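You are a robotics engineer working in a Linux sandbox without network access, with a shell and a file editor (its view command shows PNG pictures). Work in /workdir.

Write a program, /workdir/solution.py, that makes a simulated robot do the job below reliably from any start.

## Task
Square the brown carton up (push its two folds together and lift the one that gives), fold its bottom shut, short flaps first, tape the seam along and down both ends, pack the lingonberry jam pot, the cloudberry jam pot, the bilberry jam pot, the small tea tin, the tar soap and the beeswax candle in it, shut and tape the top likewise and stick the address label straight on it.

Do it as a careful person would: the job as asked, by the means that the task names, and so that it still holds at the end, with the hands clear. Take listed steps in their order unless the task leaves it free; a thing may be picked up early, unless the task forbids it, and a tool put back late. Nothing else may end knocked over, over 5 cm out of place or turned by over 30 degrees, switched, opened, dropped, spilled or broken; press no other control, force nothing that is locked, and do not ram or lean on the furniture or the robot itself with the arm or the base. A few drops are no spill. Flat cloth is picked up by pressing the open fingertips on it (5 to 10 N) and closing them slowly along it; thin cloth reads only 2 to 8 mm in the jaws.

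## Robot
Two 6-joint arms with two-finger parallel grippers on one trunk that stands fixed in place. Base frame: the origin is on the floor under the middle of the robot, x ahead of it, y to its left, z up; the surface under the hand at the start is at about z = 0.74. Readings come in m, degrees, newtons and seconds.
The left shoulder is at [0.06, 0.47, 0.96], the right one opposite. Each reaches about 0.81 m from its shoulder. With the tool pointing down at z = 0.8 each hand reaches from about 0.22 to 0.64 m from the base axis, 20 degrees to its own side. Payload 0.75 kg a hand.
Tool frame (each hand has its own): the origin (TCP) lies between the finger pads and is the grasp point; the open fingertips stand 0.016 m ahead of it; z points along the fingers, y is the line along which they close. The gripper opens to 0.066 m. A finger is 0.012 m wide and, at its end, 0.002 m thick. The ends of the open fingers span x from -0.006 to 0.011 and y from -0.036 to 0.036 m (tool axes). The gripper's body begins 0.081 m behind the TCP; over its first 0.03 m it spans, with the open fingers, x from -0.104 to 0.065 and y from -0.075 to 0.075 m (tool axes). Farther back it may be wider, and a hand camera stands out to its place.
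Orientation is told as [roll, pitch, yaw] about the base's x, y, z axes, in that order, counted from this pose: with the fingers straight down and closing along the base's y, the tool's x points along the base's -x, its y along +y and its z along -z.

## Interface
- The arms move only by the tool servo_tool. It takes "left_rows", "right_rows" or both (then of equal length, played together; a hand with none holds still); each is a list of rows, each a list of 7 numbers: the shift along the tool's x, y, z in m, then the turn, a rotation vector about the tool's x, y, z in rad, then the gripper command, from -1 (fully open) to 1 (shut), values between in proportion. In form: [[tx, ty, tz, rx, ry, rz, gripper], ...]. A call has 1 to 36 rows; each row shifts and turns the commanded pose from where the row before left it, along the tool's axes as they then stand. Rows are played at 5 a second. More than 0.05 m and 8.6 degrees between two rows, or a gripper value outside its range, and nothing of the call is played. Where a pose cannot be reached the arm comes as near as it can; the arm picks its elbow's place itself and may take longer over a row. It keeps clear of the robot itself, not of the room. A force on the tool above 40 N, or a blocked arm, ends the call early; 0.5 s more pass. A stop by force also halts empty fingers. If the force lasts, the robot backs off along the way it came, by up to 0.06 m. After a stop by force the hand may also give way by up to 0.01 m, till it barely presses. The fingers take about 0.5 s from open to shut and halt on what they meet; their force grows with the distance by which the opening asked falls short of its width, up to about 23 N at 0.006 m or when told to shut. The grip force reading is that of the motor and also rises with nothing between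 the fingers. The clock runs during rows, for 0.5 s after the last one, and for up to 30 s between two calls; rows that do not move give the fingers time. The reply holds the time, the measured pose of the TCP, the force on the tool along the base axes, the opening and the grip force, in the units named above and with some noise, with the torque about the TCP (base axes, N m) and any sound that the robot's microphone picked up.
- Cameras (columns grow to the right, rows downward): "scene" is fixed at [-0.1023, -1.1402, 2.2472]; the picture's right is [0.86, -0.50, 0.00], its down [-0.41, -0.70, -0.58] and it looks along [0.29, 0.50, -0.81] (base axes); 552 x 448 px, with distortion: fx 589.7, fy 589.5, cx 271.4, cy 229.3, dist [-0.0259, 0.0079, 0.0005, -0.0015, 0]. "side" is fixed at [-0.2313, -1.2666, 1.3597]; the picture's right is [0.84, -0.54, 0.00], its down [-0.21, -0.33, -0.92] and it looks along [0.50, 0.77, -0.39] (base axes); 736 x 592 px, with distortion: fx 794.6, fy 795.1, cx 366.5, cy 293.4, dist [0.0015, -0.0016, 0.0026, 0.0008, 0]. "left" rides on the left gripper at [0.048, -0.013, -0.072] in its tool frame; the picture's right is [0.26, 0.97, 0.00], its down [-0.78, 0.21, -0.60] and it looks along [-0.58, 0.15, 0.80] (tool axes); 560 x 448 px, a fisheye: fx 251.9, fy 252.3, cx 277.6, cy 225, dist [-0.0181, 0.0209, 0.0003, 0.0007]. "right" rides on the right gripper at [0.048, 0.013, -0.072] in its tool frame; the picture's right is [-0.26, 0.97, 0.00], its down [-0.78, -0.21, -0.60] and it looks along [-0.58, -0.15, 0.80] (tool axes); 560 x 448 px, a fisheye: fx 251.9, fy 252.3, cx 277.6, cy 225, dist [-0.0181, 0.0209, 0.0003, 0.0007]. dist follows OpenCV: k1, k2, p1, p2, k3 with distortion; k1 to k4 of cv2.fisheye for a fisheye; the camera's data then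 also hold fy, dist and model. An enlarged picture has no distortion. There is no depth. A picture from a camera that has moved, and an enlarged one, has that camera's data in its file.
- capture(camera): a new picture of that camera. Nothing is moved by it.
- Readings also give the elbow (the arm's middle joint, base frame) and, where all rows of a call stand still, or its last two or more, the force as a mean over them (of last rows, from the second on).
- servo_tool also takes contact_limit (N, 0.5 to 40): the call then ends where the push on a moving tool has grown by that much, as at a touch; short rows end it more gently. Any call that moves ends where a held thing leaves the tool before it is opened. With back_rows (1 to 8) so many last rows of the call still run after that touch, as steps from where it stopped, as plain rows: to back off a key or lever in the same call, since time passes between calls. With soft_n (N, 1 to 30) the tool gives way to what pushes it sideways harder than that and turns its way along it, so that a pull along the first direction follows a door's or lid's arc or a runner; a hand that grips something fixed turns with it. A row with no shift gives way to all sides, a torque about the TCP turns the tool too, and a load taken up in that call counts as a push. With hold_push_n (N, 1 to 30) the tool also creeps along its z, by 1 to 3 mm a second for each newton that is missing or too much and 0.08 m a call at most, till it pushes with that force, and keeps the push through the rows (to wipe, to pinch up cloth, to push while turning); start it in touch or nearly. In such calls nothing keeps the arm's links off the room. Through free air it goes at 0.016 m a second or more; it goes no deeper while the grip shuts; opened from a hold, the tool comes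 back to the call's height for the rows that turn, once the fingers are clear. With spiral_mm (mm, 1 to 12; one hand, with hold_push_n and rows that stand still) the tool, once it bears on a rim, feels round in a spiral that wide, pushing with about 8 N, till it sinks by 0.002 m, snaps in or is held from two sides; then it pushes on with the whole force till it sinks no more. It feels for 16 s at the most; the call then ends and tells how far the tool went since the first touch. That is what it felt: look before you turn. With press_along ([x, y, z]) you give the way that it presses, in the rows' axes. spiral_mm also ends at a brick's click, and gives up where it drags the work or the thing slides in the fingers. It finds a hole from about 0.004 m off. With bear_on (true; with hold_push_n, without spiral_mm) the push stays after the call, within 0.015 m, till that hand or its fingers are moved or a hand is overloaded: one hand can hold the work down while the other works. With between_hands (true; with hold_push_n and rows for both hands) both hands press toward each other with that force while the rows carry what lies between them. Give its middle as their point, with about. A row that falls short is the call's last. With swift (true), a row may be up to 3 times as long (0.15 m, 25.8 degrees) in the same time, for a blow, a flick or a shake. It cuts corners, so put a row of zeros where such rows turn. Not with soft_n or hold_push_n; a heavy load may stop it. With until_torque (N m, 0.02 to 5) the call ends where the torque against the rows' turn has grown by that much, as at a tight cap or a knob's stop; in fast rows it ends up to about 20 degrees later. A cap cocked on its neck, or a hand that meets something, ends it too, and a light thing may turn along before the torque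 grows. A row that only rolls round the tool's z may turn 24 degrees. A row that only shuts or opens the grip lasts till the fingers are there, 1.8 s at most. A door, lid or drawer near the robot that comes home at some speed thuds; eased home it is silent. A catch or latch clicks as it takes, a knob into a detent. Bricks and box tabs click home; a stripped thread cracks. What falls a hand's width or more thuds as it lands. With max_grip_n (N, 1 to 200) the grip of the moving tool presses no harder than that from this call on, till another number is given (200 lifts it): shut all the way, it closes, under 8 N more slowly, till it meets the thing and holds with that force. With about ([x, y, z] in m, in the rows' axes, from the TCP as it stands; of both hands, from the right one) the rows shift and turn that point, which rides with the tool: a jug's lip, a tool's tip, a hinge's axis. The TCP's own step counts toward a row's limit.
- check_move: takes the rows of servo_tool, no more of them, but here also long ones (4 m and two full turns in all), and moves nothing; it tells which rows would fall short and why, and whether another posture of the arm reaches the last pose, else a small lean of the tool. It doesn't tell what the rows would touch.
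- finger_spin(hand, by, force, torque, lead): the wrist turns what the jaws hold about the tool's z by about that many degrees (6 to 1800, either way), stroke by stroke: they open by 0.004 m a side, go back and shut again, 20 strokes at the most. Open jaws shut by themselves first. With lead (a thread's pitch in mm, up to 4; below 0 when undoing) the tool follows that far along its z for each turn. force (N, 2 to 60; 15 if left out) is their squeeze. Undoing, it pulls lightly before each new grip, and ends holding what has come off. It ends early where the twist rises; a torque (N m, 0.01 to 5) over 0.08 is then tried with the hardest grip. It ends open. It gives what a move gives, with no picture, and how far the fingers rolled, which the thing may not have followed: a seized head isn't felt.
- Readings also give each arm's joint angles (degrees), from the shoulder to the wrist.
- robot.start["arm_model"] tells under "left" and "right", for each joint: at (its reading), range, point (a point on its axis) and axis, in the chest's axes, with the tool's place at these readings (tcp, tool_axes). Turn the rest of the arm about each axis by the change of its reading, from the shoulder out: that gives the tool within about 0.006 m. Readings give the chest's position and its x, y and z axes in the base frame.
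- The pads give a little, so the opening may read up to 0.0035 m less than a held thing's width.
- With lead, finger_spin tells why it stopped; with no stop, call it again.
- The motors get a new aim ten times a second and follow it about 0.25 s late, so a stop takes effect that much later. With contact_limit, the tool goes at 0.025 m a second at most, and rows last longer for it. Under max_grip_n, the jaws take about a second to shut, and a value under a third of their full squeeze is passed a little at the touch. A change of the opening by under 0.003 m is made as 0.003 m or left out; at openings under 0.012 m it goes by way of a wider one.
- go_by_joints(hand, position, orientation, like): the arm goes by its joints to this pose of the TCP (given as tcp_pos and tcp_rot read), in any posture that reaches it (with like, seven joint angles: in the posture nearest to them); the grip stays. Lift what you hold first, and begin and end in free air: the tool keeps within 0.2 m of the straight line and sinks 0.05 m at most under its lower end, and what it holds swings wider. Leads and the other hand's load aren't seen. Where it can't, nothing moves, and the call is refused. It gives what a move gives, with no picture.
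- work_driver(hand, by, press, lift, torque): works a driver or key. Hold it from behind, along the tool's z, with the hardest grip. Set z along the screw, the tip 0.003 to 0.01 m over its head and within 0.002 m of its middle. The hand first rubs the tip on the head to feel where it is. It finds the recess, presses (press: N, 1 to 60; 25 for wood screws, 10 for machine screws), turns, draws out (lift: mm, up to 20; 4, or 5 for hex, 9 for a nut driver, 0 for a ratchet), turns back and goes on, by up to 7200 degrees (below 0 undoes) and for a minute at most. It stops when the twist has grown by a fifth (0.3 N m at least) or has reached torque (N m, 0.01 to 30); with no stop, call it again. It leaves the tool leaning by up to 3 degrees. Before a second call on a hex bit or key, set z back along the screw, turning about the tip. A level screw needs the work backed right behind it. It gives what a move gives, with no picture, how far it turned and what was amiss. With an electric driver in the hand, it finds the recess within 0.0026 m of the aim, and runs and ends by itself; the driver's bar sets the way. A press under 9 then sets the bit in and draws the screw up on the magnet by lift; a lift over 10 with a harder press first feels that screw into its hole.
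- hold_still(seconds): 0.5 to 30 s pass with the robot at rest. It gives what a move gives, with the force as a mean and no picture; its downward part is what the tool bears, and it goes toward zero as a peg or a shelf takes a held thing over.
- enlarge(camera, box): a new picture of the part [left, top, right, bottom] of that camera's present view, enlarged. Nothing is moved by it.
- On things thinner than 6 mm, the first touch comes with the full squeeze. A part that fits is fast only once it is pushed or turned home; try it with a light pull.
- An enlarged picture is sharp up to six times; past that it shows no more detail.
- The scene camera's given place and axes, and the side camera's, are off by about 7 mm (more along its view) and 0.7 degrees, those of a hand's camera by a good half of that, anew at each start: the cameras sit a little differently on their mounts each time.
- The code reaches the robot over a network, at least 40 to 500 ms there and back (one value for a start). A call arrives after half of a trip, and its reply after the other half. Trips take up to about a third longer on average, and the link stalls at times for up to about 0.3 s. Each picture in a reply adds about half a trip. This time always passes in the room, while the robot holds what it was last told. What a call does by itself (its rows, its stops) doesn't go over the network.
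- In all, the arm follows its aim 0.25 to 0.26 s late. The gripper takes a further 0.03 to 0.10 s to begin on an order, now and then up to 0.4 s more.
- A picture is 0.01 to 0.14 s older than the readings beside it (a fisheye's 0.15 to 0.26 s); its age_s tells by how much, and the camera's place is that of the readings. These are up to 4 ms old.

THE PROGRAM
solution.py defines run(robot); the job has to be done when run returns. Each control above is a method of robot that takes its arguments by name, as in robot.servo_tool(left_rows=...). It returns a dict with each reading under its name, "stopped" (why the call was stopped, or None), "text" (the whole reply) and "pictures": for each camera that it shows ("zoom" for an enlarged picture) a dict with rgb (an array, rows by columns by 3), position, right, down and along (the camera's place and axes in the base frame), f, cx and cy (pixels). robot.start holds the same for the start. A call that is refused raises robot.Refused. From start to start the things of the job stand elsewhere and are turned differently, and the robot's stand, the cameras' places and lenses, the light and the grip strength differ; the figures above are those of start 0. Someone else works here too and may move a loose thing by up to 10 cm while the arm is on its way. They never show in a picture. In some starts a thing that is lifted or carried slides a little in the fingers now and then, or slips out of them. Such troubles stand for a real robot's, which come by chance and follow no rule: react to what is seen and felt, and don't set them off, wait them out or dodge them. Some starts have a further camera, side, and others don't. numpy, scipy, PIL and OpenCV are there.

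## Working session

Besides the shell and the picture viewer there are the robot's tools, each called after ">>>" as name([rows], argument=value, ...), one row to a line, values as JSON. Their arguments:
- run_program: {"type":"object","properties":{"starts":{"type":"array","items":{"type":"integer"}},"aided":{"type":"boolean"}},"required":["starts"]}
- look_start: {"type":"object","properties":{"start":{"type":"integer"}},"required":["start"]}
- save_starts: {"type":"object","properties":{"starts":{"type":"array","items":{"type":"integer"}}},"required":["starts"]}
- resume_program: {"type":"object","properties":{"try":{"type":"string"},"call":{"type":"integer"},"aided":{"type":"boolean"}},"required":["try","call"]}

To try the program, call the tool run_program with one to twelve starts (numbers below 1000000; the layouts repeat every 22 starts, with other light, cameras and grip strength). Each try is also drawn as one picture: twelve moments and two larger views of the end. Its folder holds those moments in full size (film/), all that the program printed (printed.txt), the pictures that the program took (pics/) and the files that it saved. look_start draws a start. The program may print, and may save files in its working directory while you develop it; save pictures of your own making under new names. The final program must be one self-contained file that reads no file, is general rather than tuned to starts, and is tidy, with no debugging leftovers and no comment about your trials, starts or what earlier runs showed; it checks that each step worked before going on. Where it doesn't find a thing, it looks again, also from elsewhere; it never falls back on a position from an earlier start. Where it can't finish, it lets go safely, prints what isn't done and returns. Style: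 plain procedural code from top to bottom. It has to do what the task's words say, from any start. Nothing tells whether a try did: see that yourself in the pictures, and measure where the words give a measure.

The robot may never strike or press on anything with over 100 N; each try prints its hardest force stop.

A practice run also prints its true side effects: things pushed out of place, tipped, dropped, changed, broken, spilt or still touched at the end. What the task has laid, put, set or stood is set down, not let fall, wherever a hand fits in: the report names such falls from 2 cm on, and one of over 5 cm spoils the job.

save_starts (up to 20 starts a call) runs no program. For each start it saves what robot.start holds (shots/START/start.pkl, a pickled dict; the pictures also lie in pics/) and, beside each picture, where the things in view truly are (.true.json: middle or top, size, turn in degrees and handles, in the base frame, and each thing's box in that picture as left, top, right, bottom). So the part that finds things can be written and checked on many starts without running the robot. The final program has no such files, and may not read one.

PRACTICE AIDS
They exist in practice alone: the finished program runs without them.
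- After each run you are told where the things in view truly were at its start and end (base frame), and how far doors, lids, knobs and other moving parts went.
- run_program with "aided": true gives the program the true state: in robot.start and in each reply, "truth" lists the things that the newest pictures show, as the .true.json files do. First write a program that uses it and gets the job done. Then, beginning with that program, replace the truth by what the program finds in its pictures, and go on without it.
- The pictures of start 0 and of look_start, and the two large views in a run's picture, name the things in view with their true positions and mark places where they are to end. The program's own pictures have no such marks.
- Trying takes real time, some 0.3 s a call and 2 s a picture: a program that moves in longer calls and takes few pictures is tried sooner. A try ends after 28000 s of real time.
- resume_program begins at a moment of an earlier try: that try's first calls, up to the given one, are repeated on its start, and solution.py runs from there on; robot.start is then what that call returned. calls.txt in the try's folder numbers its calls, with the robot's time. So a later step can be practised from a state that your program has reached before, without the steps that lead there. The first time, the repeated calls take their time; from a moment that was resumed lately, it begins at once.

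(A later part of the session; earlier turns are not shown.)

View /workdir/v/a.png

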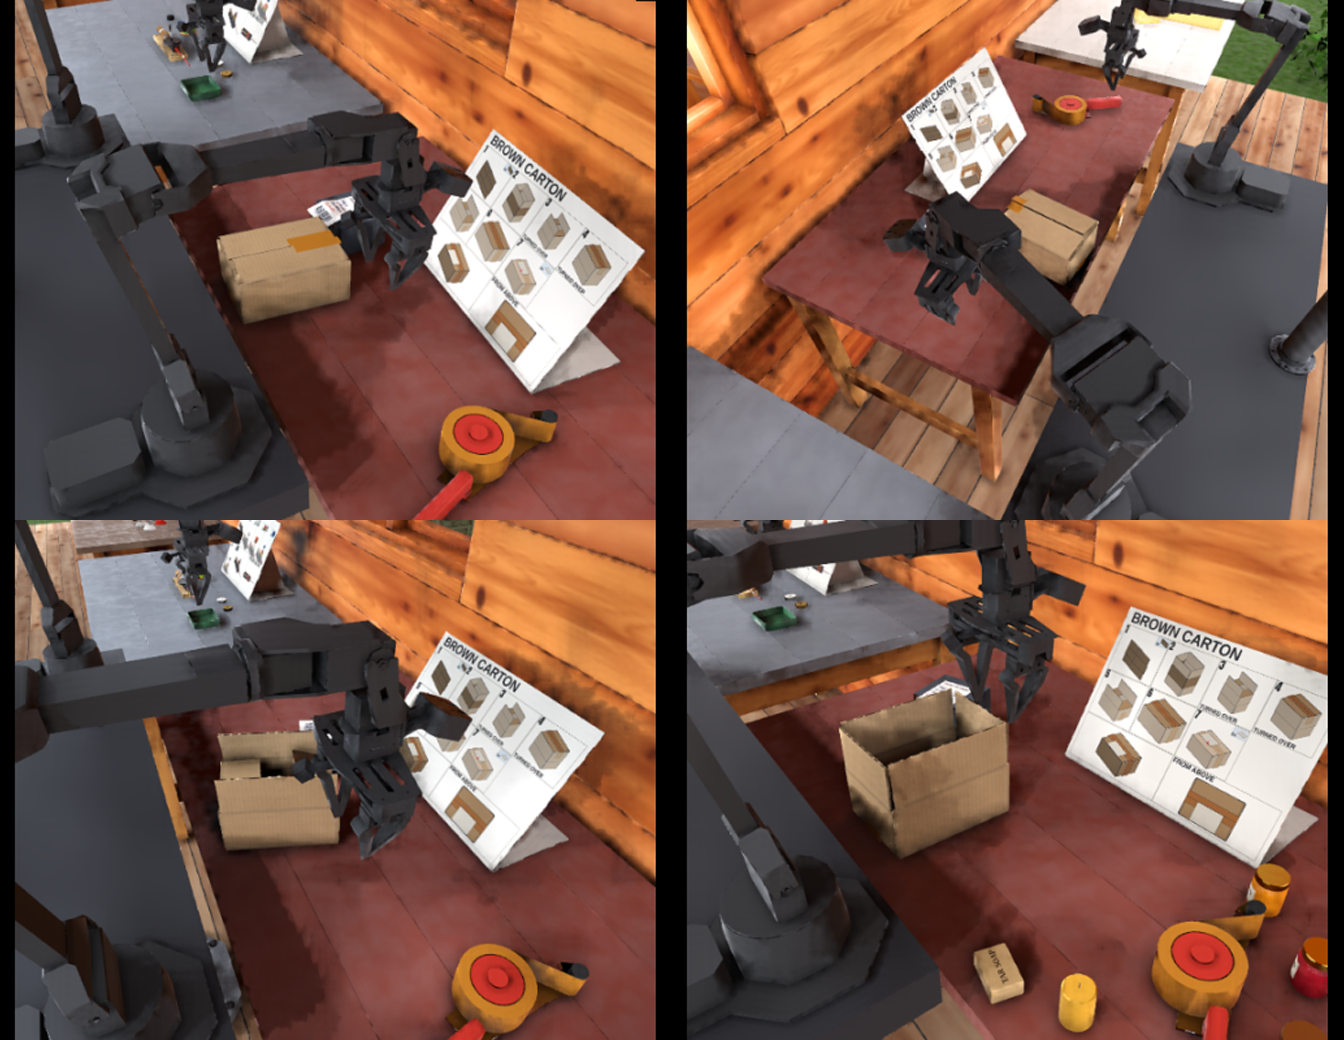

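```bash
cd /workdir; tail -30 runs/098_start71/calls.txt | awk '{printf "%s:%s:%s ", $1,$2,substr($4,1,2)}'; echo; PEEK=roller,label python3 dev/mk.py "$(cat dev/ALL)"; cat dev/x.py | head -150
```

```text
385:703.7:se 386:705.5:se 387:706.8:se 388:708.0:se 389:710.4:se 390:711.6:se 391:715.3:go 392:716.5:se 393:720.5:go 394:720.6:ca 395:722.6:go 396:722.7:ca 397:723.9:go 398:724.0:ca 399:726.0:go 400:730.6:go 401:731.6:se 402:734.3:se 403:736.3:se 404:738.5:se 405:739.5:se 406:741.3:se 407:743.1:se 408:744.9:go 409:745.0:ca 410:746.1:se 411:747.8:go 412:747.9:ca 413:749.8:go 414:781.3:go 
np.set_printoptions(precision=3,suppress=True,linewidth=200)
def flat(t): return vec(*t['centre'][:2],TABLE)
def peek(height):
    if 'box' in PEEK: snap(S['box'][0]+height*Z,0.4)
def peek_carton():
    if 'carton' in PEEK: snap(S['carton'][0]+0.07*Z,0.4)
def peek_label(hand=None):
    if 'label' not in PEEK: return
    if hand: call('capture',camera=hand)
    snap(S['box'][0]+0.13*Z,0.25,('scene',)); t=DEV['T'].get('address label')
    if t: log('   LABEL',t['centre'],t['yaw'],t['tilt'],t['foot_top_z'],'address label' in DEV['last'])
def fresh_truth(name,n0):
    t=DEV['T'].get(name); return t if t and t.get('n',0)>n0 else None
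def off_by(place,t,add=0,period=360):
    return '?' if not t or place is None else '%+.0f,%+.0f'%tuple((place[0][:2]-flat(t)[:2])*1000)+(',%+.1f'%wrap(place[1]-t['yaw']-add,period) if period else '')+(' TILT %d'%t['tilt'] if 8<t.get('tilt',0) and 'carton' not in t['name'] and 'gun' not in t['name'] else '')
def shadow(name,tell):
    real=globals()[name]
    def f(*a,**k):
        n0,t0=DEV['n'],time.process_time()
        try: return real(*a,**k)
        finally:
            try:
                if DEV['T']: log('  ERR',name,tell(n0,*a,**k),'cpu %.0f'%(time.process_time()-t0))
            except Exception as e: log('  ERR',name,'failed',repr(e))
    globals()[name]=f
def tell_goods(n0): return ' | '.join(n[:4]+' '+off_by(p,fresh_truth(n,n0),0,180*(n==SOAP)) for n,p in S['goods'].items())
def tell_carton(n0):
    t=fresh_truth('brown carton',n0); w=fresh_truth('right wall',n0)
    return off_by(S['carton'],t)+' wall %.0f/%s'%(S['wall angle'],w and w['now'])+' at %s %.0f'%(S['carton'][0][:2],S['carton'][1])
def tell_thing(n0,hand,name): return name+' '+off_by(S[name],fresh_truth({'gun':'red tape gun','label':'address label'}[name],n0),90*(name=='label'))
def tell_box(n0,*a,**k):
    T=DEV['T']; t,b=fresh_truth('brown carton',n0),fresh_truth('back wall',n0); high=S['crease']==HIGH
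    if t and b: d=off_by(S['box'],dict(name='carton',centre=(flat(t)+flat(b))/2,yaw=t['yaw']),0,180)+' tilt %d'%t['tilt']
    else: d='?'
    names=dict(zip(('far','near','left','right'),('left','right','front','back') if high else ('right','left','front','back')))
    fl={k:fresh_truth(f"{n} {'bottom' if high else 'top'} flap",n0) for k,n in names.items()}
    return d+' '+' '.join('%s%.0f/%s'%(k[0],S['flaps'][k],'%.0f'%fl[k]['now'] if fl[k] else '?') for k in names)+' at %s %.0f'%(S['box'][0][:2],S['box'][1])
shadow('survey',lambda n0: ' | '.join([tell_goods(n0),tell_carton(n0),tell_thing(n0,0,'gun'),tell_thing(n0,0,'label')]))
shadow('find_goods',tell_goods)
shadow('find_good',lambda n0,hand,name: name[:4]+' '+off_by(S['goods'][name],fresh_truth(name,n0),0,180*(name==SOAP)))
shadow('find_carton',tell_carton); shadow('find_tube',tell_carton); shadow('still_there',tell_thing); shadow('find_box',tell_box)
def true_gun(t):
    from scipy.optimize import least_squares
    c=vec(*t['centre']); h=vec(*t['handles'][0]); R0=tool('right')[1]@GUN_IN_HAND.T
    def res(v):
        R=spin(v)@R0
        return np.r_[(c+R@vec(-0.094,-0.0175,0)-h)/0.0007,(np.degrees(np.arccos(R[2,2]))-t['tilt'])/0.4,wrap(azimuth(R[:,0])-t['yaw'])/1.0,v/0.3]
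    return c,spin(least_squares(res,np.zeros(3)).x)@R0
def true_roller():
    t=DEV['last'].get('red tape gun'); T=DEV['T']
    if not t: return None
    g,R=true_gun(t); b=T['brown carton']; az=wrap(b['yaw'],180); c=(flat(b)+flat(T['back wall']))/2; e,f=axes_of(az); d=g+R@vec(0.1415,-0.0505,0)-c
    return vec(d@e,d@f,d[2]-S['crease']-0.014),np.degrees(np.arctan2(R[:,0]@e,-R[2,0])),t['tilt'],wrap(azimuth(R[:,2])+90-az),c,az
def peek_roller():
    if 'roller' not in PEEK or not DEV['T']: return log('   roller read',(roller_place()*1000).round())
    c,az=S['box']; a=roller_place(); snap(c+a[0]*heading(az)+(S['crease']+0.05)*Z,0.36)
    if 'red tape gun' not in DEV['last']: snap(c+a[0]*heading(az)+(S['crease']+0.05)*Z,0.36,('scene',))
    r=true_roller()
    if r: log('   ROLLER true',(r[0]*1000+vec(0,0,12)).round(),'lean %.0f tilt %d yaw %.0f'%r[1:4],'read',(a*1000).round(),'box',r[4].round(3),r[5])

_fb,_ft=find_box,find_tube
def extra(hand,target,az,pitch,d,tag):
    st=DEV['stage']; DEV['stage']='X'+tag; look_at(hand,target,az,pitch,d); DEV['stage']=st
def find_box(hands=HANDS,radius=0.12,**flaps):
    _fb(hands,radius,**flaps)
    if 'views' in PEEK and (DEV['stage']!='pack' or len(S['goods'])>3):
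        c,az=S['box']; m=c+(S['crease']+FLAP*(S['flaps']['right']<45))/2*Z
        for tag,a,p,d in (('a',25,60,.34),('b',45,75,.3),('c',75,62,.34)): extra('right',m,az+a,p,d,tag)
def find_tube():
    _ft()
    if 'views' in PEEK:
        O,az=S['carton']
        for tag,a,p,d in (('d',100,65,.34),('e',150,55,.35)): extra('right',O+.05*heading(az)+.02*Z,az+a,p,d,tag)
```

>>> run_program(starts=[66,67,68,70,71,74,77,78,79,80], aided=true)

```text
start 66: the program ran to its end; ended at 1599 s after 902 calls; force stops 0; side effects: none; picture: runs/099_start66/film.png
truly, at the start (base frame, m): lingonberry jam pot middle [0.489, -0.037, 0.771], turned 61.0 degrees; brown carton inside top [0.466, -0.408, 0.818], turned -84.0 degrees; cloudberry jam pot middle [0.441, 0.077, 0.771], turned 95.0 degrees; bilberry jam pot middle [0.554, -0.177, 0.771], turned 4.0 degrees; small tea tin middle [0.429, -0.203, 0.774], turned 118.0 degrees; tar soap middle [0.326, 0.108, 0.753], turned 143.0 degrees; beeswax candle middle [0.387, -0.046, 0.769], turned 60.0 degrees; address label middle [0.599, -0.046, 0.815], turned -94.0 degrees; brown carton left bottom flap middle [0.423, -0.383, 0.748], turned to 0.0 degrees (shut 90.0, open 0.0); brown carton front bottom flap middle [0.422, -0.413, 0.742], turned to 0.0 degrees (shut 90.0, open 0.0); brown carton back bottom flap middle [0.437, -0.562, 0.751], turned to 0.0 degrees (shut 90.0, open 0.0); brown carton left wall middle [0.505, -0.374, 0.748], turned to 2.0 degrees (shut 90.0, open 0.0); brown carton right bottom flap middle [0.444, -0.592, 0.744], turned to -0.0 degrees (shut 90.0, open 0.0); brown carton back wall middle [0.523, -0.553, 0.751], turned to 178.0 degrees (shut 90.0, open 0.0); brown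 carton left top flap middle [0.587, -0.366, 0.748], turned to 0.0 degrees (shut 90.0, open 0.0); label feeder middle [0.625, -0.048, 0.777], turned -94.0 degrees
truly, at the end (base frame, m): brown carton middle [0.364, -0.187, 0.79], turned 0.0 degrees; lingonberry jam pot middle [0.428, -0.297, 0.779], turned -69.0 degrees; brown carton inside top [0.364, -0.264, 0.748], turned 0.0 degrees; cloudberry jam pot middle [0.318, -0.3, 0.771], turned -6.0 degrees; bilberry jam pot middle [0.433, -0.236, 0.779], turned -172.0 degrees; small tea tin middle [0.288, -0.234, 0.781], turned -63.0 degrees; tar soap middle [0.365, -0.229, 0.756], turned 90.0 degrees; beeswax candle middle [0.367, -0.299, 0.772], turned 60.0 degrees; address label middle [0.368, -0.267, 0.84], turned -91.0 degrees; brown carton back top flap middle [0.37, -0.302, 0.838], turned to 90.3 degrees (shut 90.0, open 0.0); brown carton back wall middle [0.371, -0.34, 0.79], turned to 92.6 degrees (shut 90.0, open 0.0); brown carton left top flap middle [0.298, -0.262, 0.834], turned to 90.0 degrees (shut 90.0, open 0.0); brown carton right top flap middle [0.436, -0.265, 0.834], turned to 90.0 degrees (shut 90.0, open 0.0); brown carton front top flap middle [0.364, -0.225, 0.838], turned to 90.2 degrees (shut 90.0, open 0.0); brown carton left wall middle [0.26, -0.264, 0.79], turned to 87.4 degrees (shut 90.0, open 0.0); brown carton back bottom flap middle [0.37, -0.302, 0.742], turned to 90.0 degrees (shut 90.0, open 0.0)
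truly, parts that move: brown carton left bottom flap turns from 90 (shut) to 0 (open) degrees: 0 at the start, 0 to 105.1 on the way, 89.7 at the end; brown carton front bottom flap turns from 90 (shut) to 0 (open) degrees: 0 at the start, -1.7 to 90.3 on the way, 90 at the end; brown carton back bottom flap turns from 90 (shut) to 0 (open) degrees: 0 at the start, -5.4 to 90.3 on the way, 90 at the end; brown carton left wall turns from 90 (shut) to 0 (open) degrees: 2 at the start, 2 to 135 on the way, 87.4 at the end; brown carton right bottom flap turns from 90 (shut) to 0 (open) degrees: -0 at the start, -0 to 109.4 on the way, 89.7 at the end; brown carton back wall turns from 90 (shut) to 0 (open) degrees: 178 at the start, 45 to 178 on the way, 92.6 at the end; brown carton left top flap turns from 90 (shut) to 0 (open) degrees: 0 at the start, 0 to 107.7 on the way, 90 at the end; brown carton front top flap turns from 90 (shut) to 0 (open) degrees: 0 at the start, -7 to 90.3 on the way, 90.2 at the end

start 67: the program ran to its end; ended at 1548 s after 850 calls; force stops 1, the hardest at 40 N; side effects: none; picture: runs/099_start67/film.png
truly, at the start (base frame, m): brown carton middle [0.45, -0.275, 0.742], turned -90.0 degrees; lingonberry jam pot middle [0.496, -0.118, 0.771], turned -60.0 degrees; brown carton inside top [0.408, -0.275, 0.818], turned -90.0 degrees; cloudberry jam pot middle [0.36, 0.163, 0.771], turned -85.0 degrees; bilberry jam pot middle [0.488, 0.052, 0.771], turned -6.0 degrees; small tea tin middle [0.408, -0.104, 0.774], turned 112.0 degrees; tar soap middle [0.363, 0.079, 0.753], turned 65.0 degrees; beeswax candle middle [0.442, -0.015, 0.769], turned 81.0 degrees; address label middle [0.605, -0.02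, 0.815], turned -90.0 degrees; brown carton back bottom flap middle [0.364, -0.425, 0.751], turned to 0.0 degrees (shut 90.0, open 0.0); brown carton front bottom flap middle [0.364, -0.275, 0.742], turned to 0.0 degrees (shut 90.0, open 0.0); brown carton left bottom flap middle [0.368, -0.245, 0.748], turned to 0.0 degrees (shut 90.0, open 0.0); brown carton back wall middle [0.45, -0.425, 0.751], turned to 178.0 degrees (shut 90.0, open 0.0); brown carton left wall middle [0.45, -0.245, 0.748], turned to 2.0 degrees (shut 90.0, open 0.0); brown carton right bottom flap middle [0.368, -0.455, 0.744], turned to -0.0 degrees (shut 90.0, open 0.0); brown carton right wall middle [0.45, -0.455, 0.744], turned to 2.0 degrees (shut 90.0, open 0.0)
truly, at the end (base frame, m): brown carton middle [0.38, -0.186, 0.79], turned 1.0 degrees; lingonberry jam pot middle [0.455, -0.295, 0.779], turned -60.0 degrees; brown carton inside top [0.382, -0.263, 0.748], turned 1.0 degrees; cloudberry jam pot middle [0.312, -0.295, 0.779], turned 151.0 degrees; bilberry jam pot middle [0.45, -0.229, 0.779], turned 152.0 degrees; small tea tin middle [0.307, -0.229, 0.781], turned -139.0 degrees; tar soap middle [0.381, -0.228, 0.756], turned 91.0 degrees; beeswax candle middle [0.382, -0.294, 0.772], turned -27.0 degrees; address label middle [0.383, -0.254, 0.84], turned -89.0 degrees; brown carton back top flap middle [0.389, -0.301, 0.838], turned to 90.3 degrees (shut 90.0, open 0.0); brown carton back wall middle [0.39, -0.34, 0.79], turned to 92.6 degrees (shut 90.0, open 0.0); brown carton left top flap middle [0.316, -0.263, 0.834], turned to 90.0 degrees (shut 90.0, open 0.0); brown carton right top flap middle [0.454, -0.263, 0.834], turned to 90.0 degrees (shut 90.0, open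 0.0); brown carton front top flap middle [0.381, -0.224, 0.838], turned to 90.2 degrees (shut 90.0, open 0.0); brown carton left wall middle [0.278, -0.265, 0.79], turned to 87.4 degrees (shut 90.0, open 0.0); brown carton back bottom flap middle [0.389, -0.301, 0.742], turned to 90.0 degrees (shut 90.0, open 0.0)
truly, parts that move: brown carton back bottom flap turns from 90 (shut) to 0 (open) degrees: 0 at the start, -5.6 to 90.3 on the way, 90 at the end; brown carton front bottom flap turns from 90 (shut) to 0 (open) degrees: 0 at the start, -0.9 to 90.3 on the way, 90 at the end; brown carton left bottom flap turns from 90 (shut) to 0 (open) degrees: 0 at the start, 0 to 108.5 on the way, 89.7 at the end; brown carton back wall turns from 90 (shut) to 0 (open) degrees: 178 at the start, 45 to 178 on the way, 92.6 at the end; brown carton left wall turns from 90 (shut) to 0 (open) degrees: 2 at the start, 2 to 102.5 on the way, 87.4 at the end; brown carton right bottom flap turns from 90 (shut) to 0 (open) degrees: -0 at the start, -0 to 110.8 on the way, 89.7 at the end; brown carton right wall turns from 90 (shut) to 0 (open) degrees: 2 at the start, 2 to 135 on the way, 87.4 at the end; brown carton back top flap turns from 90 (shut) to 0 (open) degrees: 0 at the start, -5.1 to 90.3 on the way, 90.3 at the end

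start 68: the program ran to its end; ended at 1491 s after 788 calls; force stops 0; side effects: none; picture: runs/099_start68/film.png
truly, at the start (base frame, m): brown carton middle [0.341, -0.328, 0.742], turned -5.0 degrees; lingonberry jam pot middle [0.535, -0.13, 0.771], turned -99.0 degrees; brown carton inside top [0.337, -0.37, 0.818], turned -5.0 degrees; cloudberry jam pot middle [0.344, -0.113, 0.771], turned -146.0 degrees; bilberry jam pot middle [0.382, -0.026, 0.771], turned -110.0 degrees; small tea tin middle [0.3, 0.042, 0.774], turned 50.0 degrees; tar soap middle [0.398, 0.157, 0.753], turned 53.0 degrees; beeswax candle middle [0.415, 0.076, 0.769], turned -7.0 degrees; address label middle [0.51, -0.022, 0.815], turned -89.0 degrees; brown carton left wall middle [0.311, -0.325, 0.748], turned to 2.0 degrees (shut 90.0, open 0.0); label feeder middle [0.536, -0.021, 0.777], turned -89.0 degrees; brown carton left top flap middle [0.317, -0.243, 0.748], turned to 0.0 degrees (shut 90.0, open 0.0); brown carton front top flap middle [0.348, -0.242, 0.742], turned to 0.0 degrees (shut 90.0, open 0.0); brown carton left bottom flap middle [0.304, -0.408, 0.748], turned to 0.0 degrees (shut 90.0, open 0.0); brown carton front bottom flap middle [0.334, -0.414, 0.742], turned to 0.0 degrees (shut 90.0, open 0.0); brown carton back wall middle [0.49, -0.34, 0.751], turned to 178.0 degrees (shut 90.0, open 0.0)
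truly, at the end (base frame, m): brown carton middle [0.351, -0.043, 0.79], turned -7.0 degrees; lingonberry jam pot middle [0.405, -0.163, 0.779], turned 73.0 degrees; brown carton inside top [0.341, -0.119, 0.748], turned -7.0 degrees; cloudberry jam pot middle [0.273, -0.143, 0.779], turned -90.0 degrees; bilberry jam pot middle [0.417, -0.099, 0.779], turned -88.0 degrees; small tea tin middle [0.273, -0.074, 0.781], turned -164.0 degrees; tar soap middle [0.349, -0.086, 0.756], turned 82.0 degrees; beeswax candle middle [0.342, -0.156, 0.772], turned -140.0 degrees; address label middle [0.512, -0.023, 0.821], turned -87.0 degrees; red tape gun middle [0.422, -0.627, 0.769], turned 23.0 degrees; brown carton back top flap middle [0.343, -0.159, 0.838], turned to 90.3 degrees (shut 90.0, open 0.0); brown carton back wall middle [0.338, -0.196, 0.79], turned to 92.6 degrees (shut 90.0, open 0.0); brown carton right top flap middle [0.412, -0.13, 0.834], turned to 90.0 degrees (shut 90.0, open 0.0); brown carton left top flap middle [0.276, -0.109, 0.834], turned to 90.0 degrees (shut 90.0, open 0.0); brown carton right wall middle [0.45, -0.134, 0.79], turned to 87.4 degrees (shut 90.0, open 0.0); carton leaflet middle [0.719, -0.353, 0.873], turned -94.0 degrees
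truly, parts that move: brown carton left wall turns from 90 (shut) to 0 (open) degrees: 2 at the start, 2 to 102 on the way, 87.4 at the end; brown carton left top flap turns from 90 (shut) to 0 (open) degrees: 0 at the start, 0 to 107.3 on the way, 90 at the end; brown carton front top flap turns from 90 (shut) to 0 (open) degrees: 0 at the start, -7.4 to 90.3 on the way, 90.3 at the end; brown carton left bottom flap turns from 90 (shut) to 0 (open) degrees: 0 at the start, 0 to 107.9 on the way, 89.7 at the end; brown carton front bottom flap turns from 90 (shut) to 0 (open) degrees: 0 at the start, -2.4 to 90.3 on the way, 90 at the end; brown carton back wall turns from 90 (shut) to 0 (open) degrees: 178 at the start, 45 to 178 on the way, 92.6 at the end; brown carton back bottom flap turns from 90 (shut) to 0 (open) degrees: 0 at the start, -4.1 to 90.3 on the way, 90 at the end; brown carton right bottom flap turns from 90 (shut) to 0 (open) degrees: -0 at the start, -0.1 to 110.3 on the way, 89.7 at the end
GAVE UP tape_seam the tape does not take on the seam

start 70: the program ran to its end; ended at 1628 s after 830 calls; force stops 1, the hardest at 44 N; side effects: none; picture: runs/099_start70/film.png
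truly, at the start (base frame, m): brown carton middle [0.429, -0.24, 0.742], turned -86.0 degrees; lingonberry jam pot middle [0.429, 0.048, 0.771], turned 14.0 degrees; brown carton inside top [0.387, -0.243, 0.818], turned -86.0 degrees; cloudberry jam pot middle [0.343, 0.161, 0.771], turned -66.0 degrees; bilberry jam pot middle [0.479, 0.16, 0.771], turned 138.0 degrees; small tea tin middle [0.445, 0.278, 0.774], turned 19.0 degrees; tar soap middle [0.314, 0.086, 0.753], turned -7.0 degrees; beeswax candle middle [0.415, -0.06, 0.769], turned -37.0 degrees; address label middle [0.545, 0.032, 0.815], turned -110.0 degrees; brown carton left wall middle [0.427, -0.21, 0.748], turned to 2.0 degrees (shut 90.0, open 0.0); brown carton left bottom flap middle [0.345, -0.215, 0.748], turned to 0.0 degrees (shut 90.0, open 0.0); brown carton front bottom flap middle [0.343, -0.245, 0.742], turned to 0.0 degrees (shut 90.0, open 0.0); brown carton back wall middle [0.439, -0.39, 0.751], turned to 178.0 degrees (shut 90.0, open 0.0); brown carton back bottom flap middle [0.353, -0.395, 0.751], turned to 0.0 degrees (shut 90.0, open 0.0); brown carton left top flap middle [0.509, -0.205, 0.748], turned to 0.0 degrees (shut 90.0, open 0.0); brown carton front top flap middle [0.515, -0.234, 0.742], turned to 0.0 degrees (shut 90.0, open 0.0)
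truly, at the end (base frame, m): brown carton middle [0.388, -0.036, 0.79], turned -12.0 degrees; lingonberry jam pot middle [0.433, -0.154, 0.779], turned -166.0 degrees; brown carton inside top [0.372, -0.111, 0.748], turned -12.0 degrees; cloudberry jam pot middle [0.295, -0.13, 0.779], turned 87.0 degrees; bilberry jam pot middle [0.444, -0.097, 0.779], turned 177.0 degrees; small tea tin middle [0.305, -0.058, 0.781], turned 83.0 degrees; tar soap middle [0.38, -0.076, 0.756], turned 78.0 degrees; beeswax candle middle [0.365, -0.143, 0.772], turned -163.0 degrees; address label middle [0.546, 0.031, 0.815], turned -110.0 degrees; brown carton back top flap middle [0.362, -0.188, 0.876], turned to -1.3 degrees (shut 90.0, open 0.0); red tape gun middle [0.488, -0.612, 0.769], turned 14.0 degrees; brown carton back wall middle [0.362, -0.187, 0.79], turned to 92.6 degrees (shut 90.0, open 0.0); brown carton front top flap middle [0.386, -0.043, 0.876], turned to 11.2 degrees (shut 90.0, open 0.0); brown carton right top flap middle [0.446, -0.128, 0.851], turned to 64.3 degrees (shut 90.0, open 0.0); brown carton left top flap middle [0.308, -0.096, 0.836], turned to 87.7 degrees (shut 90.0, open 0.0); brown carton right wall middle [0.48, -0.134, 0.79], turned to 87.4 degrees (shut 90.0, open 0.0)
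truly, parts that move: brown carton left wall turns from 90 (shut) to 0 (open) degrees: 2 at the start, 2 to 101.7 on the way, 87.4 at the end; brown carton left bottom flap turns from 90 (shut) to 0 (open) degrees: 0 at the start, 0 to 106.5 on the way, 89.7 at the end; brown carton front bottom flap turns from 90 (shut) to 0 (open) degrees: 0 at the start, -1.5 to 90.3 on the way, 90 at the end; brown carton back wall turns from 90 (shut) to 0 (open) degrees: 178 at the start, 45 to 178 on the way, 92.6 at the end; brown carton back bottom flap turns from 90 (shut) to 0 (open) degrees: 0 at the start, -6.3 to 90.3 on the way, 90 at the end; brown carton left top flap turns from 90 (shut) to 0 (open) degrees: 0 at the start, 0 to 107.9 on the way, 87.7 at the end; brown carton front top flap turns from 90 (shut) to 0 (open) degrees: 0 at the start, -7.9 to 25.4 on the way, 11.2 at the end; brown carton right bottom flap turns from 90 (shut) to 0 (open) degrees: -0 at the start, -0 to 109.8 on the way, 89.7 at the end
GAVE UP shut_top the flaps could not be shut

start 71: the program ran to its end; ended at 1469 s after 832 calls; force stops 0; side effects: none; picture: runs/099_start71/film.png
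truly, at the start (base frame, m): brown carton middle [0.456, -0.353, 0.742], turned -82.0 degrees; lingonberry jam pot middle [0.462, -0.161, 0.771], turned -124.0 degrees; brown carton inside top [0.414, -0.359, 0.818], turned -82.0 degrees; cloudberry jam pot middle [0.561, -0.165, 0.771], turned -90.0 degrees; bilberry jam pot middle [0.244, -0.092, 0.771], turned -14.0 degrees; small tea tin middle [0.365, -0.082, 0.774], turned -53.0 degrees; tar soap middle [0.44, -0.055, 0.753], turned 93.0 degrees; beeswax candle middle [0.272, -0.015, 0.769], turned -156.0 degrees; address label middle [0.544, -0.024, 0.815], turned -70.0 degrees; label feeder middle [0.568, -0.015, 0.777], turned -70.0 degrees; brown carton left bottom flap middle [0.37, -0.334, 0.748], turned to 0.0 degrees (shut 90.0, open 0.0); brown carton front bottom flap middle [0.37, -0.364, 0.742], turned to 0.0 degrees (shut 90.0, open 0.0); brown carton back bottom flap middle [0.39, -0.513, 0.751], turned to 0.0 degrees (shut 90.0, open 0.0); brown carton left wall middle [0.452, -0.323, 0.748], turned to 2.0 degrees (shut 90.0, open 0.0); brown carton right bottom flap middle [0.398, -0.542, 0.744], turned to -0.0 degrees (shut 90.0, open 0.0); brown carton back wall middle [0.476, -0.502, 0.751], turned to 178.0 degrees (shut 90.0, open 0.0)
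truly, at the end (base frame, m): brown carton middle [0.336, -0.193, 0.79], turned 2.0 degrees; lingonberry jam pot middle [0.408, -0.299, 0.779], turned 145.0 degrees; brown carton inside top [0.338, -0.27, 0.748], turned 2.0 degrees; cloudberry jam pot middle [0.266, -0.3, 0.779], turned 71.0 degrees; bilberry jam pot middle [0.406, -0.234, 0.779], turned 46.0 degrees; small tea tin middle [0.261, -0.233, 0.781], turned 54.0 degrees; tar soap middle [0.34, -0.239, 0.756], turned -89.0 degrees; beeswax candle middle [0.338, -0.298, 0.772], turned 10.0 degrees; address label middle [0.339, -0.265, 0.84], turned -89.0 degrees; brown carton back top flap middle [0.346, -0.308, 0.838], turned to 90.3 degrees (shut 90.0, open 0.0); brown carton back wall middle [0.347, -0.346, 0.79], turned to 92.6 degrees (shut 90.0, open 0.0); brown carton right top flap middle [0.41, -0.269, 0.834], turned to 90.0 degrees (shut 90.0, open 0.0); brown carton left top flap middle [0.272, -0.27, 0.834], turned to 90.0 degrees (shut 90.0, open 0.0); brown carton front top flap middle [0.337, -0.231, 0.838], turned to 90.3 degrees (shut 90.0, open 0.0); brown carton right wall middle [0.448, -0.266, 0.79], turned to 87.4 degrees (shut 90.0, open 0.0); brown carton left wall middle [0.234, -0.273, 0.79], turned to 87.4 degrees (shut 90.0, open 0.0)
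truly, parts that move: brown carton left bottom flap turns from 90 (shut) to 0 (open) degrees: 0 at the start, 0 to 106.3 on the way, 89.7 at the end; brown carton front bottom flap turns from 90 (shut) to 0 (open) degrees: 0 at the start, -13.1 to 90.3 on the way, 90 at the end; brown carton back bottom flap turns from 90 (shut) to 0 (open) degrees: 0 at the start, -5.2 to 90.3 on the way, 90 at the end; brown carton left wall turns from 90 (shut) to 0 (open) degrees: 2 at the start, 2 to 100.1 on the way, 87.4 at the end; brown carton right bottom flap turns from 90 (shut) to 0 (open) degrees: -0 at the start, -0 to 110.2 on the way, 89.7 at the end; brown carton back wall turns from 90 (shut) to 0 (open) degrees: 178 at the start, 45 to 178 on the way, 92.6 at the end; brown carton right wall turns from 90 (shut) to 0 (open) degrees: 2 at the start, 2 to 135 on the way, 87.4 at the end; brown carton right top flap turns from 90 (shut) to 0 (open) degrees: -0 at the start, -0.1 to 101.2 on the way, 90 at the end

start 74: the program ran to its end; ended at 1683 s after 896 calls; force stops 0; side effects: none; picture: runs/099_start74/film.png
truly, at the start (base frame, m): brown carton middle [0.485, -0.349, 0.742], turned -88.0 degrees; lingonberry jam pot middle [0.513, 0.073, 0.771], turned -123.0 degrees; brown carton inside top [0.443, -0.351, 0.818], turned -88.0 degrees; cloudberry jam pot middle [0.487, -0.115, 0.771], turned 52.0 degrees; bilberry jam pot middle [0.356, 0.177, 0.771], turned 168.0 degrees; small tea tin middle [0.507, -0.029, 0.774], turned -132.0 degrees; tar soap middle [0.381, 0.001, 0.753], turned 27.0 degrees; beeswax candle middle [0.397, -0.099, 0.769], turned -47.0 degrees; address label middle [0.605, -0.02, 0.815], turned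 -90.0 degrees; brown carton left bottom flap middle [0.401, -0.322, 0.748], turned to 0.0 degrees (shut 90.0, open 0.0); brown carton front bottom flap middle [0.398, -0.353, 0.742], turned to 0.0 degrees (shut 90.0, open 0.0); brown carton left wall middle [0.484, -0.319, 0.748], turned to 2.0 degrees (shut 90.0, open 0.0); brown carton left top flap middle [0.566, -0.316, 0.748], turned to 0.0 degrees (shut 90.0, open 0.0); brown carton back bottom flap middle [0.404, -0.502, 0.751], turned to 0.0 degrees (shut 90.0, open 0.0); brown carton front top flap middle [0.571, -0.346, 0.742], turned to 0.0 degrees (shut 90.0, open 0.0)
truly, at the end (base frame, m): brown carton middle [0.364, -0.189, 0.79], turned 0.0 degrees; lingonberry jam pot middle [0.433, -0.3, 0.779], turned 99.0 degrees; brown carton inside top [0.364, -0.266, 0.748], turned 0.0 degrees; cloudberry jam pot middle [0.294, -0.299, 0.779], turned -102.0 degrees; bilberry jam pot middle [0.432, -0.234, 0.779], turned -135.0 degrees; small tea tin middle [0.29, -0.231, 0.781], turned 99.0 degrees; tar soap middle [0.364, -0.233, 0.756], turned 90.0 degrees; beeswax candle middle [0.365, -0.3, 0.772], turned -102.0 degrees; address label middle [0.361, -0.27, 0.84], turned -90.0 degrees; brown carton back top flap middle [0.371, -0.304, 0.838], turned to 90.3 degrees (shut 90.0, open 0.0); brown carton back wall middle [0.371, -0.342, 0.79], turned to 92.6 degrees (shut 90.0, open 0.0); brown carton left top flap middle [0.299, -0.264, 0.834], turned to 89.9 degrees (shut 90.0, open 0.0); brown carton right top flap middle [0.436, -0.267, 0.834], turned to 89.9 degrees (shut 90.0, open 0.0); brown carton front top flap middle [0.364, -0.227, 0.838], turned to 90.2 degrees (shut 90.0, open 0.0); brown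 carton left wall middle [0.261, -0.266, 0.79], turned to 87.4 degrees (shut 90.0, open 0.0); brown carton back bottom flap middle [0.371, -0.304, 0.742], turned to 90.0 degrees (shut 90.0, open 0.0)
truly, parts that move: brown carton left bottom flap turns from 90 (shut) to 0 (open) degrees: 0 at the start, 0 to 106.2 on the way, 89.7 at the end; brown carton front bottom flap turns from 90 (shut) to 0 (open) degrees: 0 at the start, -2.2 to 90.3 on the way, 90 at the end; brown carton left wall turns from 90 (shut) to 0 (open) degrees: 2 at the start, 2 to 101 on the way, 87.4 at the end; brown carton left top flap turns from 90 (shut) to 0 (open) degrees: 0 at the start, 0 to 107.3 on the way, 89.9 at the end; brown carton back bottom flap turns from 90 (shut) to 0 (open) degrees: 0 at the start, -4 to 90.3 on the way, 90 at the end; brown carton front top flap turns from 90 (shut) to 0 (open) degrees: 0 at the start, -8.7 to 90.3 on the way, 90.2 at the end; brown carton right bottom flap turns from 90 (shut) to 0 (open) degrees: -0 at the start, -0 to 110.3 on the way, 89.7 at the end; brown carton back wall turns from 90 (shut) to 0 (open) degrees: 178 at the start, 45 to 178 on the way, 92.6 at the end

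start 77: the program ran to its end; ended at 1468 s after 868 calls; force stops 1, the hardest at 48 N; side effects: none; picture: runs/099_start77/film.png
truly, at the start (base frame, m): brown carton middle [0.463, -0.125, 0.742], turned -96.0 degrees; lingonberry jam pot middle [0.582, 0.04, 0.771], turned -177.0 degrees; brown carton inside top [0.422, -0.121, 0.818], turned -96.0 degrees; cloudberry jam pot middle [0.36, 0.078, 0.771], turned 178.0 degrees; bilberry jam pot middle [0.352, 0.171, 0.771], turned 70.0 degrees; small tea tin middle [0.45, 0.185, 0.774], turned -1.0 degrees; tar soap middle [0.494, 0.282, 0.753], turned -86.0 degrees; beeswax candle middle [0.452, 0.042, 0.769], turned -46.0 degrees; address label middle [0.626, 0.159, 0.815], turned -93.0 degrees; brown carton left bottom flap middle [0.384, -0.087, 0.748], turned to 0.0 degrees (shut 90.0, open 0.0); brown carton front bottom flap middle [0.377, -0.117, 0.742], turned to 0.0 degrees (shut 90.0, open 0.0); brown carton left wall middle [0.466, -0.095, 0.748], turned to 2.0 degrees (shut 90.0, open 0.0); brown carton back bottom flap middle [0.363, -0.266, 0.751], turned to 0.0 degrees (shut 90.0, open 0.0); brown carton right bottom flap middle [0.364, -0.296, 0.744], turned to -0.0 degrees (shut 90.0, open 0.0); brown carton back wall middle [0.449, -0.274, 0.751], turned to 178.0 degrees (shut 90.0, open 0.0); label feeder middle [0.652, 0.158, 0.777], turned -93.0 degrees
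truly, at the end (base frame, m): brown carton middle [0.391, -0.036, 0.79], turned -9.0 degrees; lingonberry jam pot middle [0.439, -0.154, 0.779], turned 24.0 degrees; brown carton inside top [0.378, -0.112, 0.748], turned -9.0 degrees; cloudberry jam pot middle [0.303, -0.13, 0.779], turned 38.0 degrees; bilberry jam pot middle [0.452, -0.086, 0.779], turned 118.0 degrees; small tea tin middle [0.308, -0.066, 0.781], turned 67.0 degrees; tar soap middle [0.382, -0.079, 0.756], turned -100.0 degrees; beeswax candle middle [0.372, -0.144, 0.772], turned -10.0 degrees; address label middle [0.383, -0.112, 0.84], turned -99.0 degrees; red tape gun middle [0.508, -0.527, 0.769], turned -10.0 degrees; brown carton back top flap middle [0.379, -0.151, 0.838], turned to 90.3 degrees (shut 90.0, open 0.0); brown carton back wall middle [0.373, -0.189, 0.79], turned to 92.6 degrees (shut 90.0, open 0.0); brown carton right top flap middle [0.449, -0.125, 0.834], turned to 90.0 degrees (shut 90.0, open 0.0); brown carton left top flap middle [0.314, -0.1, 0.834], turned to 90.0 degrees (shut 90.0, open 0.0); label feeder middle [0.652, 0.158, 0.777], turned -93.0 degrees; brown carton back bottom flap middle [0.379, -0.151, 0.742], turned to 90.0 degrees (shut 90.0, open 0.0)
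truly, parts that move: brown carton left bottom flap turns from 90 (shut) to 0 (open) degrees: 0 at the start, 0 to 104 on the way, 89.7 at the end; brown carton front bottom flap turns from 90 (shut) to 0 (open) degrees: 0 at the start, -2 to 90.3 on the way, 90 at the end; brown carton left wall turns from 90 (shut) to 0 (open) degrees: 2 at the start, 2 to 100.2 on the way, 87.4 at the end; brown carton back bottom flap turns from 90 (shut) to 0 (open) degrees: 0 at the start, -6 to 90.3 on the way, 90 at the end; brown carton right bottom flap turns from 90 (shut) to 0 (open) degrees: -0 at the start, -0.1 to 107.6 on the way, 89.7 at the end; brown carton back wall turns from 90 (shut) to 0 (open) degrees: 178 at the start, 45 to 178 on the way, 92.6 at the end; brown carton right wall turns from 90 (shut) to 0 (open) degrees: 2 at the start, 2 to 135 on the way, 87.4 at the end; brown carton right top flap turns from 90 (shut) to 0 (open) degrees: -0 at the start, -0.2 to 101.8 on the way, 90 at the end

start 78: the program ran to its end; ended at 717 s after 435 calls; force stops 2, the hardest at 40 N; side effects: none; picture: runs/099_start78/film.png
truly, at the start (base frame, m): brown carton middle [0.496, -0.14, 0.742], turned -109.0 degrees; lingonberry jam pot middle [0.539, 0.046, 0.771], turned 123.0 degrees; brown carton inside top [0.456, -0.126, 0.818], turned -109.0 degrees; cloudberry jam pot middle [0.525, 0.288, 0.771], turned 69.0 degrees; bilberry jam pot middle [0.454, 0.052, 0.771], turned -130.0 degrees; small tea tin middle [0.648, 0.26, 0.774], turned -132.0 degrees; tar soap middle [0.534, 0.144, 0.753], turned 32.0 degrees; beeswax candle middle [0.381, 0.239, 0.769], turned 56.0 degrees; address label middle [0.655, 0.13,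 0.815], turned -90.0 degrees; brown carton left bottom flap middle [0.428, -0.085, 0.748], turned to 0.0 degrees (shut 90.0, open 0.0); brown carton front bottom flap middle [0.415, -0.112, 0.742], turned to 0.0 degrees (shut 90.0, open 0.0); brown carton left wall middle [0.506, -0.112, 0.748], turned to 2.0 degrees (shut 90.0, open 0.0); brown carton back bottom flap middle [0.365, -0.253, 0.751], turned to 0.0 degrees (shut 90.0, open 0.0); brown carton back wall middle [0.447, -0.282, 0.751], turned to 178.0 degrees (shut 90.0, open 0.0); brown carton right bottom flap middle [0.359, -0.283, 0.744], turned to -0.0 degrees (shut 90.0, open 0.0); brown carton left top flap middle [0.584, -0.139, 0.748], turned to 0.0 degrees (shut 90.0, open 0.0)
truly, at the end (base frame, m): brown carton middle [0.412, -0.021, 0.864], turned 175.0 degrees; lingonberry jam pot middle [0.51, -0.712, 0.771], turned 139.0 degrees; brown carton inside top [0.405, -0.097, 0.906], turned 175.0 degrees; cloudberry jam pot middle [0.525, 0.288, 0.771], turned 69.0 degrees; bilberry jam pot middle [0.599, -0.66, 0.771], turned -114.0 degrees; small tea tin middle [0.648, 0.26, 0.774], turned -132.0 degrees; tar soap middle [0.595, 0.374, 0.753], turned 22.0 degrees; beeswax candle middle [0.399, 0.258, 0.769], turned 71.0 degrees; address label middle [0.655, 0.13, 0.815], turned -90.0 degrees; brown carton back bottom flap middle [0.4, -0.144, 0.935], turned to 52.4 degrees (shut 90.0, open 0.0); brown carton back wall middle [0.397, -0.174, 0.864], turned to 90.5 degrees (shut 90.0, open 0.0); red tape gun middle [0.557, -0.544, 0.769], turned 33.0 degrees; brown carton front bottom flap middle [0.409, -0.051, 0.936], turned to 52.2 degrees (shut 90.0, open 0.0); brown carton right bottom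 flap middle [0.336, -0.092, 0.91], turned to 87.5 degrees (shut 90.0, open 0.0); brown carton back top flap middle [0.397, -0.173, 0.778], turned to 1.0 degrees (shut 90.0, open 0.0); brown carton left bottom flap middle [0.473, -0.103, 0.91], turned to 87.4 degrees (shut 90.0, open 0.0)
truly, parts that move: brown carton left bottom flap turns from 90 (shut) to 0 (open) degrees: 0 at the start, 0 to 106.5 on the way, 87.4 at the end; brown carton front bottom flap turns from 90 (shut) to 0 (open) degrees: 0 at the start, -1.8 to 90.3 on the way, 52.2 at the end; brown carton left wall turns from 90 (shut) to 0 (open) degrees: 2 at the start, 2 to 97.9 on the way, 87.5 at the end; brown carton back bottom flap turns from 90 (shut) to 0 (open) degrees: 0 at the start, -5.8 to 90.3 on the way, 52.4 at the end; brown carton back wall turns from 90 (shut) to 0 (open) degrees: 178 at the start, 46.8 to 178 on the way, 90.5 at the end; brown carton right bottom flap turns from 90 (shut) to 0 (open) degrees: -0 at the start, -0.1 to 109.4 on the way, 87.5 at the end; brown carton left top flap turns from 90 (shut) to 0 (open) degrees: 0 at the start, 0 to 0 on the way, -0 at the end; brown carton right wall turns from 90 (shut) to 0 (open) degrees: 2 at the start, 2 to 133.2 on the way, 89.5 at the end
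GAVE UP tape_seam the tape does not take on an end wall

start 79: the program ran to its end; ended at 1677 s after 803 calls; force stops 1, the hardest at 47 N; side effects: none; picture: runs/099_start79/film.png
truly, at the start (base frame, m): lingonberry jam pot middle [0.498, -0.055, 0.771], turned 158.0 degrees; brown carton inside top [0.408, -0.375, 0.818], turned -90.0 degrees; cloudberry jam pot middle [0.388, 0.056, 0.771], turned -103.0 degrees; bilberry jam pot middle [0.495, 0.042, 0.771], turned -72.0 degrees; small tea tin middle [0.546, -0.231, 0.774], turned -142.0 degrees; tar soap middle [0.39, -0.226, 0.753], turned 114.0 degrees; beeswax candle middle [0.315, 0.055, 0.769], turned 166.0 degrees; address label middle [0.605, -0.12, 0.815], turned -90.0 degrees; brown carton left bottom flap middle [0.367, -0.345, 0.748], turned to 0.0 degrees (shut 90.0, open 0.0); brown carton front bottom flap middle [0.364, -0.375, 0.742], turned to 0.0 degrees (shut 90.0, open 0.0); brown carton left wall middle [0.45, -0.345, 0.748], turned to 2.0 degrees (shut 90.0, open 0.0); brown carton back bottom flap middle [0.363, -0.525, 0.751], turned to 0.0 degrees (shut 90.0, open 0.0); brown carton back wall middle [0.45, -0.525, 0.751], turned to 178.0 degrees (shut 90.0, open 0.0); brown carton right bottom flap middle [0.367, -0.555, 0.744], turned to -0.0 degrees (shut 90.0, open 0.0); brown carton right wall middle [0.45, -0.555, 0.744], turned to 2.0 degrees (shut 90.0, open 0.0); brown carton left top flap middle [0.532, -0.345, 0.748], turned to 0.0 degrees (shut 90.0, open 0.0)
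truly, at the end (base frame, m): brown carton middle [0.375, -0.186, 0.79], turned 1.0 degrees; lingonberry jam pot middle [0.439, -0.298, 0.779], turned 70.0 degrees; brown carton inside top [0.376, -0.263, 0.748], turned 1.0 degrees; cloudberry jam pot middle [0.306, -0.298, 0.779], turned -104.0 degrees; bilberry jam pot middle [0.445, -0.229, 0.779], turned -28.0 degrees; small tea tin middle [0.297, -0.227, 0.781], turned -98.0 degrees; tar soap middle [0.376, -0.225, 0.756], turned -90.0 degrees; beeswax candle middle [0.378, -0.296, 0.772], turned 76.0 degrees; address label middle [0.372, -0.264, 0.84], turned -90.0 degrees; brown carton back top flap middle [0.383, -0.301, 0.838], turned to 90.3 degrees (shut 90.0, open 0.0); brown carton back wall middle [0.383, -0.339, 0.79], turned to 92.6 degrees (shut 90.0, open 0.0); brown carton left top flap middle [0.31, -0.262, 0.834], turned to 90.0 degrees (shut 90.0, open 0.0); brown carton right top flap middle [0.448, -0.264, 0.834], turned to 90.0 degrees (shut 90.0, open 0.0); brown carton front top flap middle [0.375, -0.224, 0.838], turned to 90.2 degrees (shut 90.0, open 0.0); brown carton left wall middle [0.272, -0.264, 0.79], turned to 87.4 degrees (shut 90.0, open 0.0); brown carton back bottom flap middle [0.383, -0.301, 0.742], turned to 90.0 degrees (shut 90.0, open 0.0)
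truly, parts that move: brown carton left bottom flap turns from 90 (shut) to 0 (open) degrees: 0 at the start, 0 to 107.2 on the way, 89.7 at the end; brown carton front bottom flap turns from 90 (shut) to 0 (open) degrees: 0 at the start, -1.4 to 90.3 on the way, 90 at the end; brown carton left wall turns from 90 (shut) to 0 (open) degrees: 2 at the start, 2 to 101.9 on the way, 87.4 at the end; brown carton back bottom flap turns from 90 (shut) to 0 (open) degrees: 0 at the start, -5.9 to 90.3 on the way, 90 at the end; brown carton back wall turns from 90 (shut) to 0 (open) degrees: 178 at the start, 45 to 178 on the way, 92.6 at the end; brown carton right bottom flap turns from 90 (shut) to 0 (open) degrees: -0 at the start, -0 to 111.3 on the way, 89.7 at the end; brown carton right wall turns from 90 (shut) to 0 (open) degrees: 2 at the start, 2 to 135 on the way, 87.4 at the end; brown carton left top flap turns from 90 (shut) to 0 (open) degrees: 0 at the start, 0 to 108.9 on the way, 90 at the end

start 80: the program ran to its end; ended at 1438 s after 702 calls; force stops 3, the hardest at 40 N; side effects: none; picture: runs/099_start80/film.png
truly, at the start (base frame, m): lingonberry jam pot middle [0.463, 0.011, 0.771], turned -120.0 degrees; brown carton inside top [0.45, -0.179, 0.818], turned -90.0 degrees; cloudberry jam pot middle [0.335, 0.017, 0.771], turned -67.0 degrees; bilberry jam pot middle [0.496, 0.105, 0.771], turned -87.0 degrees; small tea tin middle [0.567, -0.004, 0.774], turned 1.0 degrees; tar soap middle [0.554, 0.266, 0.753], turned -61.0 degrees; beeswax candle middle [0.388, 0.128, 0.769], turned 46.0 degrees; address label middle [0.616, 0.113, 0.815], turned -100.0 degrees; brown carton left bottom flap middle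 [0.41, -0.148, 0.748], turned to 0.0 degrees (shut 90.0, open 0.0); brown carton front bottom flap middle [0.406, -0.178, 0.742], turned to 0.0 degrees (shut 90.0, open 0.0); brown carton left wall middle [0.493, -0.149, 0.748], turned to 2.0 degrees (shut 90.0, open 0.0); brown carton back bottom flap middle [0.405, -0.328, 0.751], turned to 0.0 degrees (shut 90.0, open 0.0); brown carton right bottom flap middle [0.409, -0.359, 0.744], turned to -0.0 degrees (shut 90.0, open 0.0)
truly, at the end (base frame, m): brown carton middle [0.378, -0.172, 0.79], turned -2.0 degrees; lingonberry jam pot middle [0.496, -0.802, 0.771], turned -122.0 degrees; brown carton inside top [0.375, -0.249, 0.748], turned -2.0 degrees; cloudberry jam pot middle [0.413, -0.74, 0.771], turned -67.0 degrees; bilberry jam pot middle [0.432, 0.283, 0.771], turned -72.0 degrees; small tea tin middle [0.593, -0.676, 0.774], turned 16.0 degrees; tar soap middle [0.554, 0.266, 0.753], turned -61.0 degrees; beeswax candle middle [0.511, -0.699, 0.769], turned 16.0 degrees; address label middle [0.616, 0.113, 0.815], turned -100.0 degrees; brown carton back top flap middle [0.379, -0.325, 0.876], turned to 0.3 degrees (shut 90.0, open 0.0); brown carton back wall middle [0.379, -0.326, 0.79], turned to 92.5 degrees (shut 90.0, open 0.0); brown carton left top flap middle [0.272, -0.245, 0.872], turned to 0.4 degrees (shut 90.0, open 0.0); brown carton right top flap middle [0.485, -0.252, 0.872], turned to -0.1 degrees (shut 90.0, open 0.0); brown carton front top flap middle [0.378, -0.172, 0.876], turned to -0.3 degrees (shut 90.0, open 0.0); red tape gun middle [0.507, -0.586, 0.769], turned 21.0 degrees; brown carton left wall middle [0.272, -0.245, 0.79], turned to 87.5 degrees (shut 90.0, open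 0.0)
truly, parts that move: brown carton left bottom flap turns from 90 (shut) to 0 (open) degrees: 0 at the start, 0 to 108.3 on the way, 89.9 at the end; brown carton front bottom flap turns from 90 (shut) to 0 (open) degrees: 0 at the start, -2.2 to 90.3 on the way, 90.2 at the end; brown carton left wall turns from 90 (shut) to 0 (open) degrees: 2 at the start, 2 to 98.2 on the way, 87.5 at the end; brown carton back bottom flap turns from 90 (shut) to 0 (open) degrees: 0 at the start, -5.9 to 90.3 on the way, 90.2 at the end; brown carton right bottom flap turns from 90 (shut) to 0 (open) degrees: -0 at the start, -0 to 109.9 on the way, 89.9 at the end; brown carton right wall turns from 90 (shut) to 0 (open) degrees: 2 at the start, 2 to 133.4 on the way, 87.5 at the end; brown carton back wall turns from 90 (shut) to 0 (open) degrees: 178 at the start, 46.6 to 178 on the way, 92.5 at the end; brown carton right top flap turns from 90 (shut) to 0 (open) degrees: -0 at the start, -0.1 to -0 on the way, -0.1 at the end
GAVE UP pack the lingonberry jam pot is not packed
```

```bash
cd /workdir; cat dev/lg.sh dev/er.sh; grep -v "heard" runs/099_start80/printed.txt | grep -n "====\|ERR\|good \|nudge" | cut -c1-220 | tail -32
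```

```text
#!/bin/bash
# compact log of a run dir (default newest): lg.sh [dir] [from-pattern]
d=${1:-$(ls -d /workdir/runs/* | tail -1)}; [ -d "$d" ] || d=/workdir/runs/$1
sed -n "/${2:-====}/,\$p" $d/log.txt | sed -E 's/ +/ /g; s/\[ /[/g; s/ \]/]/g; s/([ [-])0\./\1./g; s/ j \[.*//; s/ b \[[^]]*\]//; s/; the commanded pose is now the measured one//' | cut -c1-220
#!/bin/bash
# er.sh rundir [from] [to]: finder errors and events
sed -n "/${2:-====}/,/${3:-==== end}/p" /workdir/runs/$1/log.txt | grep -E '====|ERR|^   (box|tube|supports|toppled|stuck|label left)|!!|LOW E|GAVE|Error|^wall|^cut|label plan|LABEL' | grep -v -E "heard: (rip|snap)'" | sed -E "s/^   (box|tube) \[.*\] ([0-9.]+)$/s\2/; s/ +/ /g; s/\[ /[/g; s/ \]/]/g; s/([ [s-])0\./\1./g; s/ERR find_//; s/ERR //; s/ cpu [01]$//; s/ [0-9:]{8}$//; s/; the commanded.*//; s/ tilt 90//" | cut -c1-260 | tr '\n' '|' | sed 's/|====/\n==/g'; echo
```

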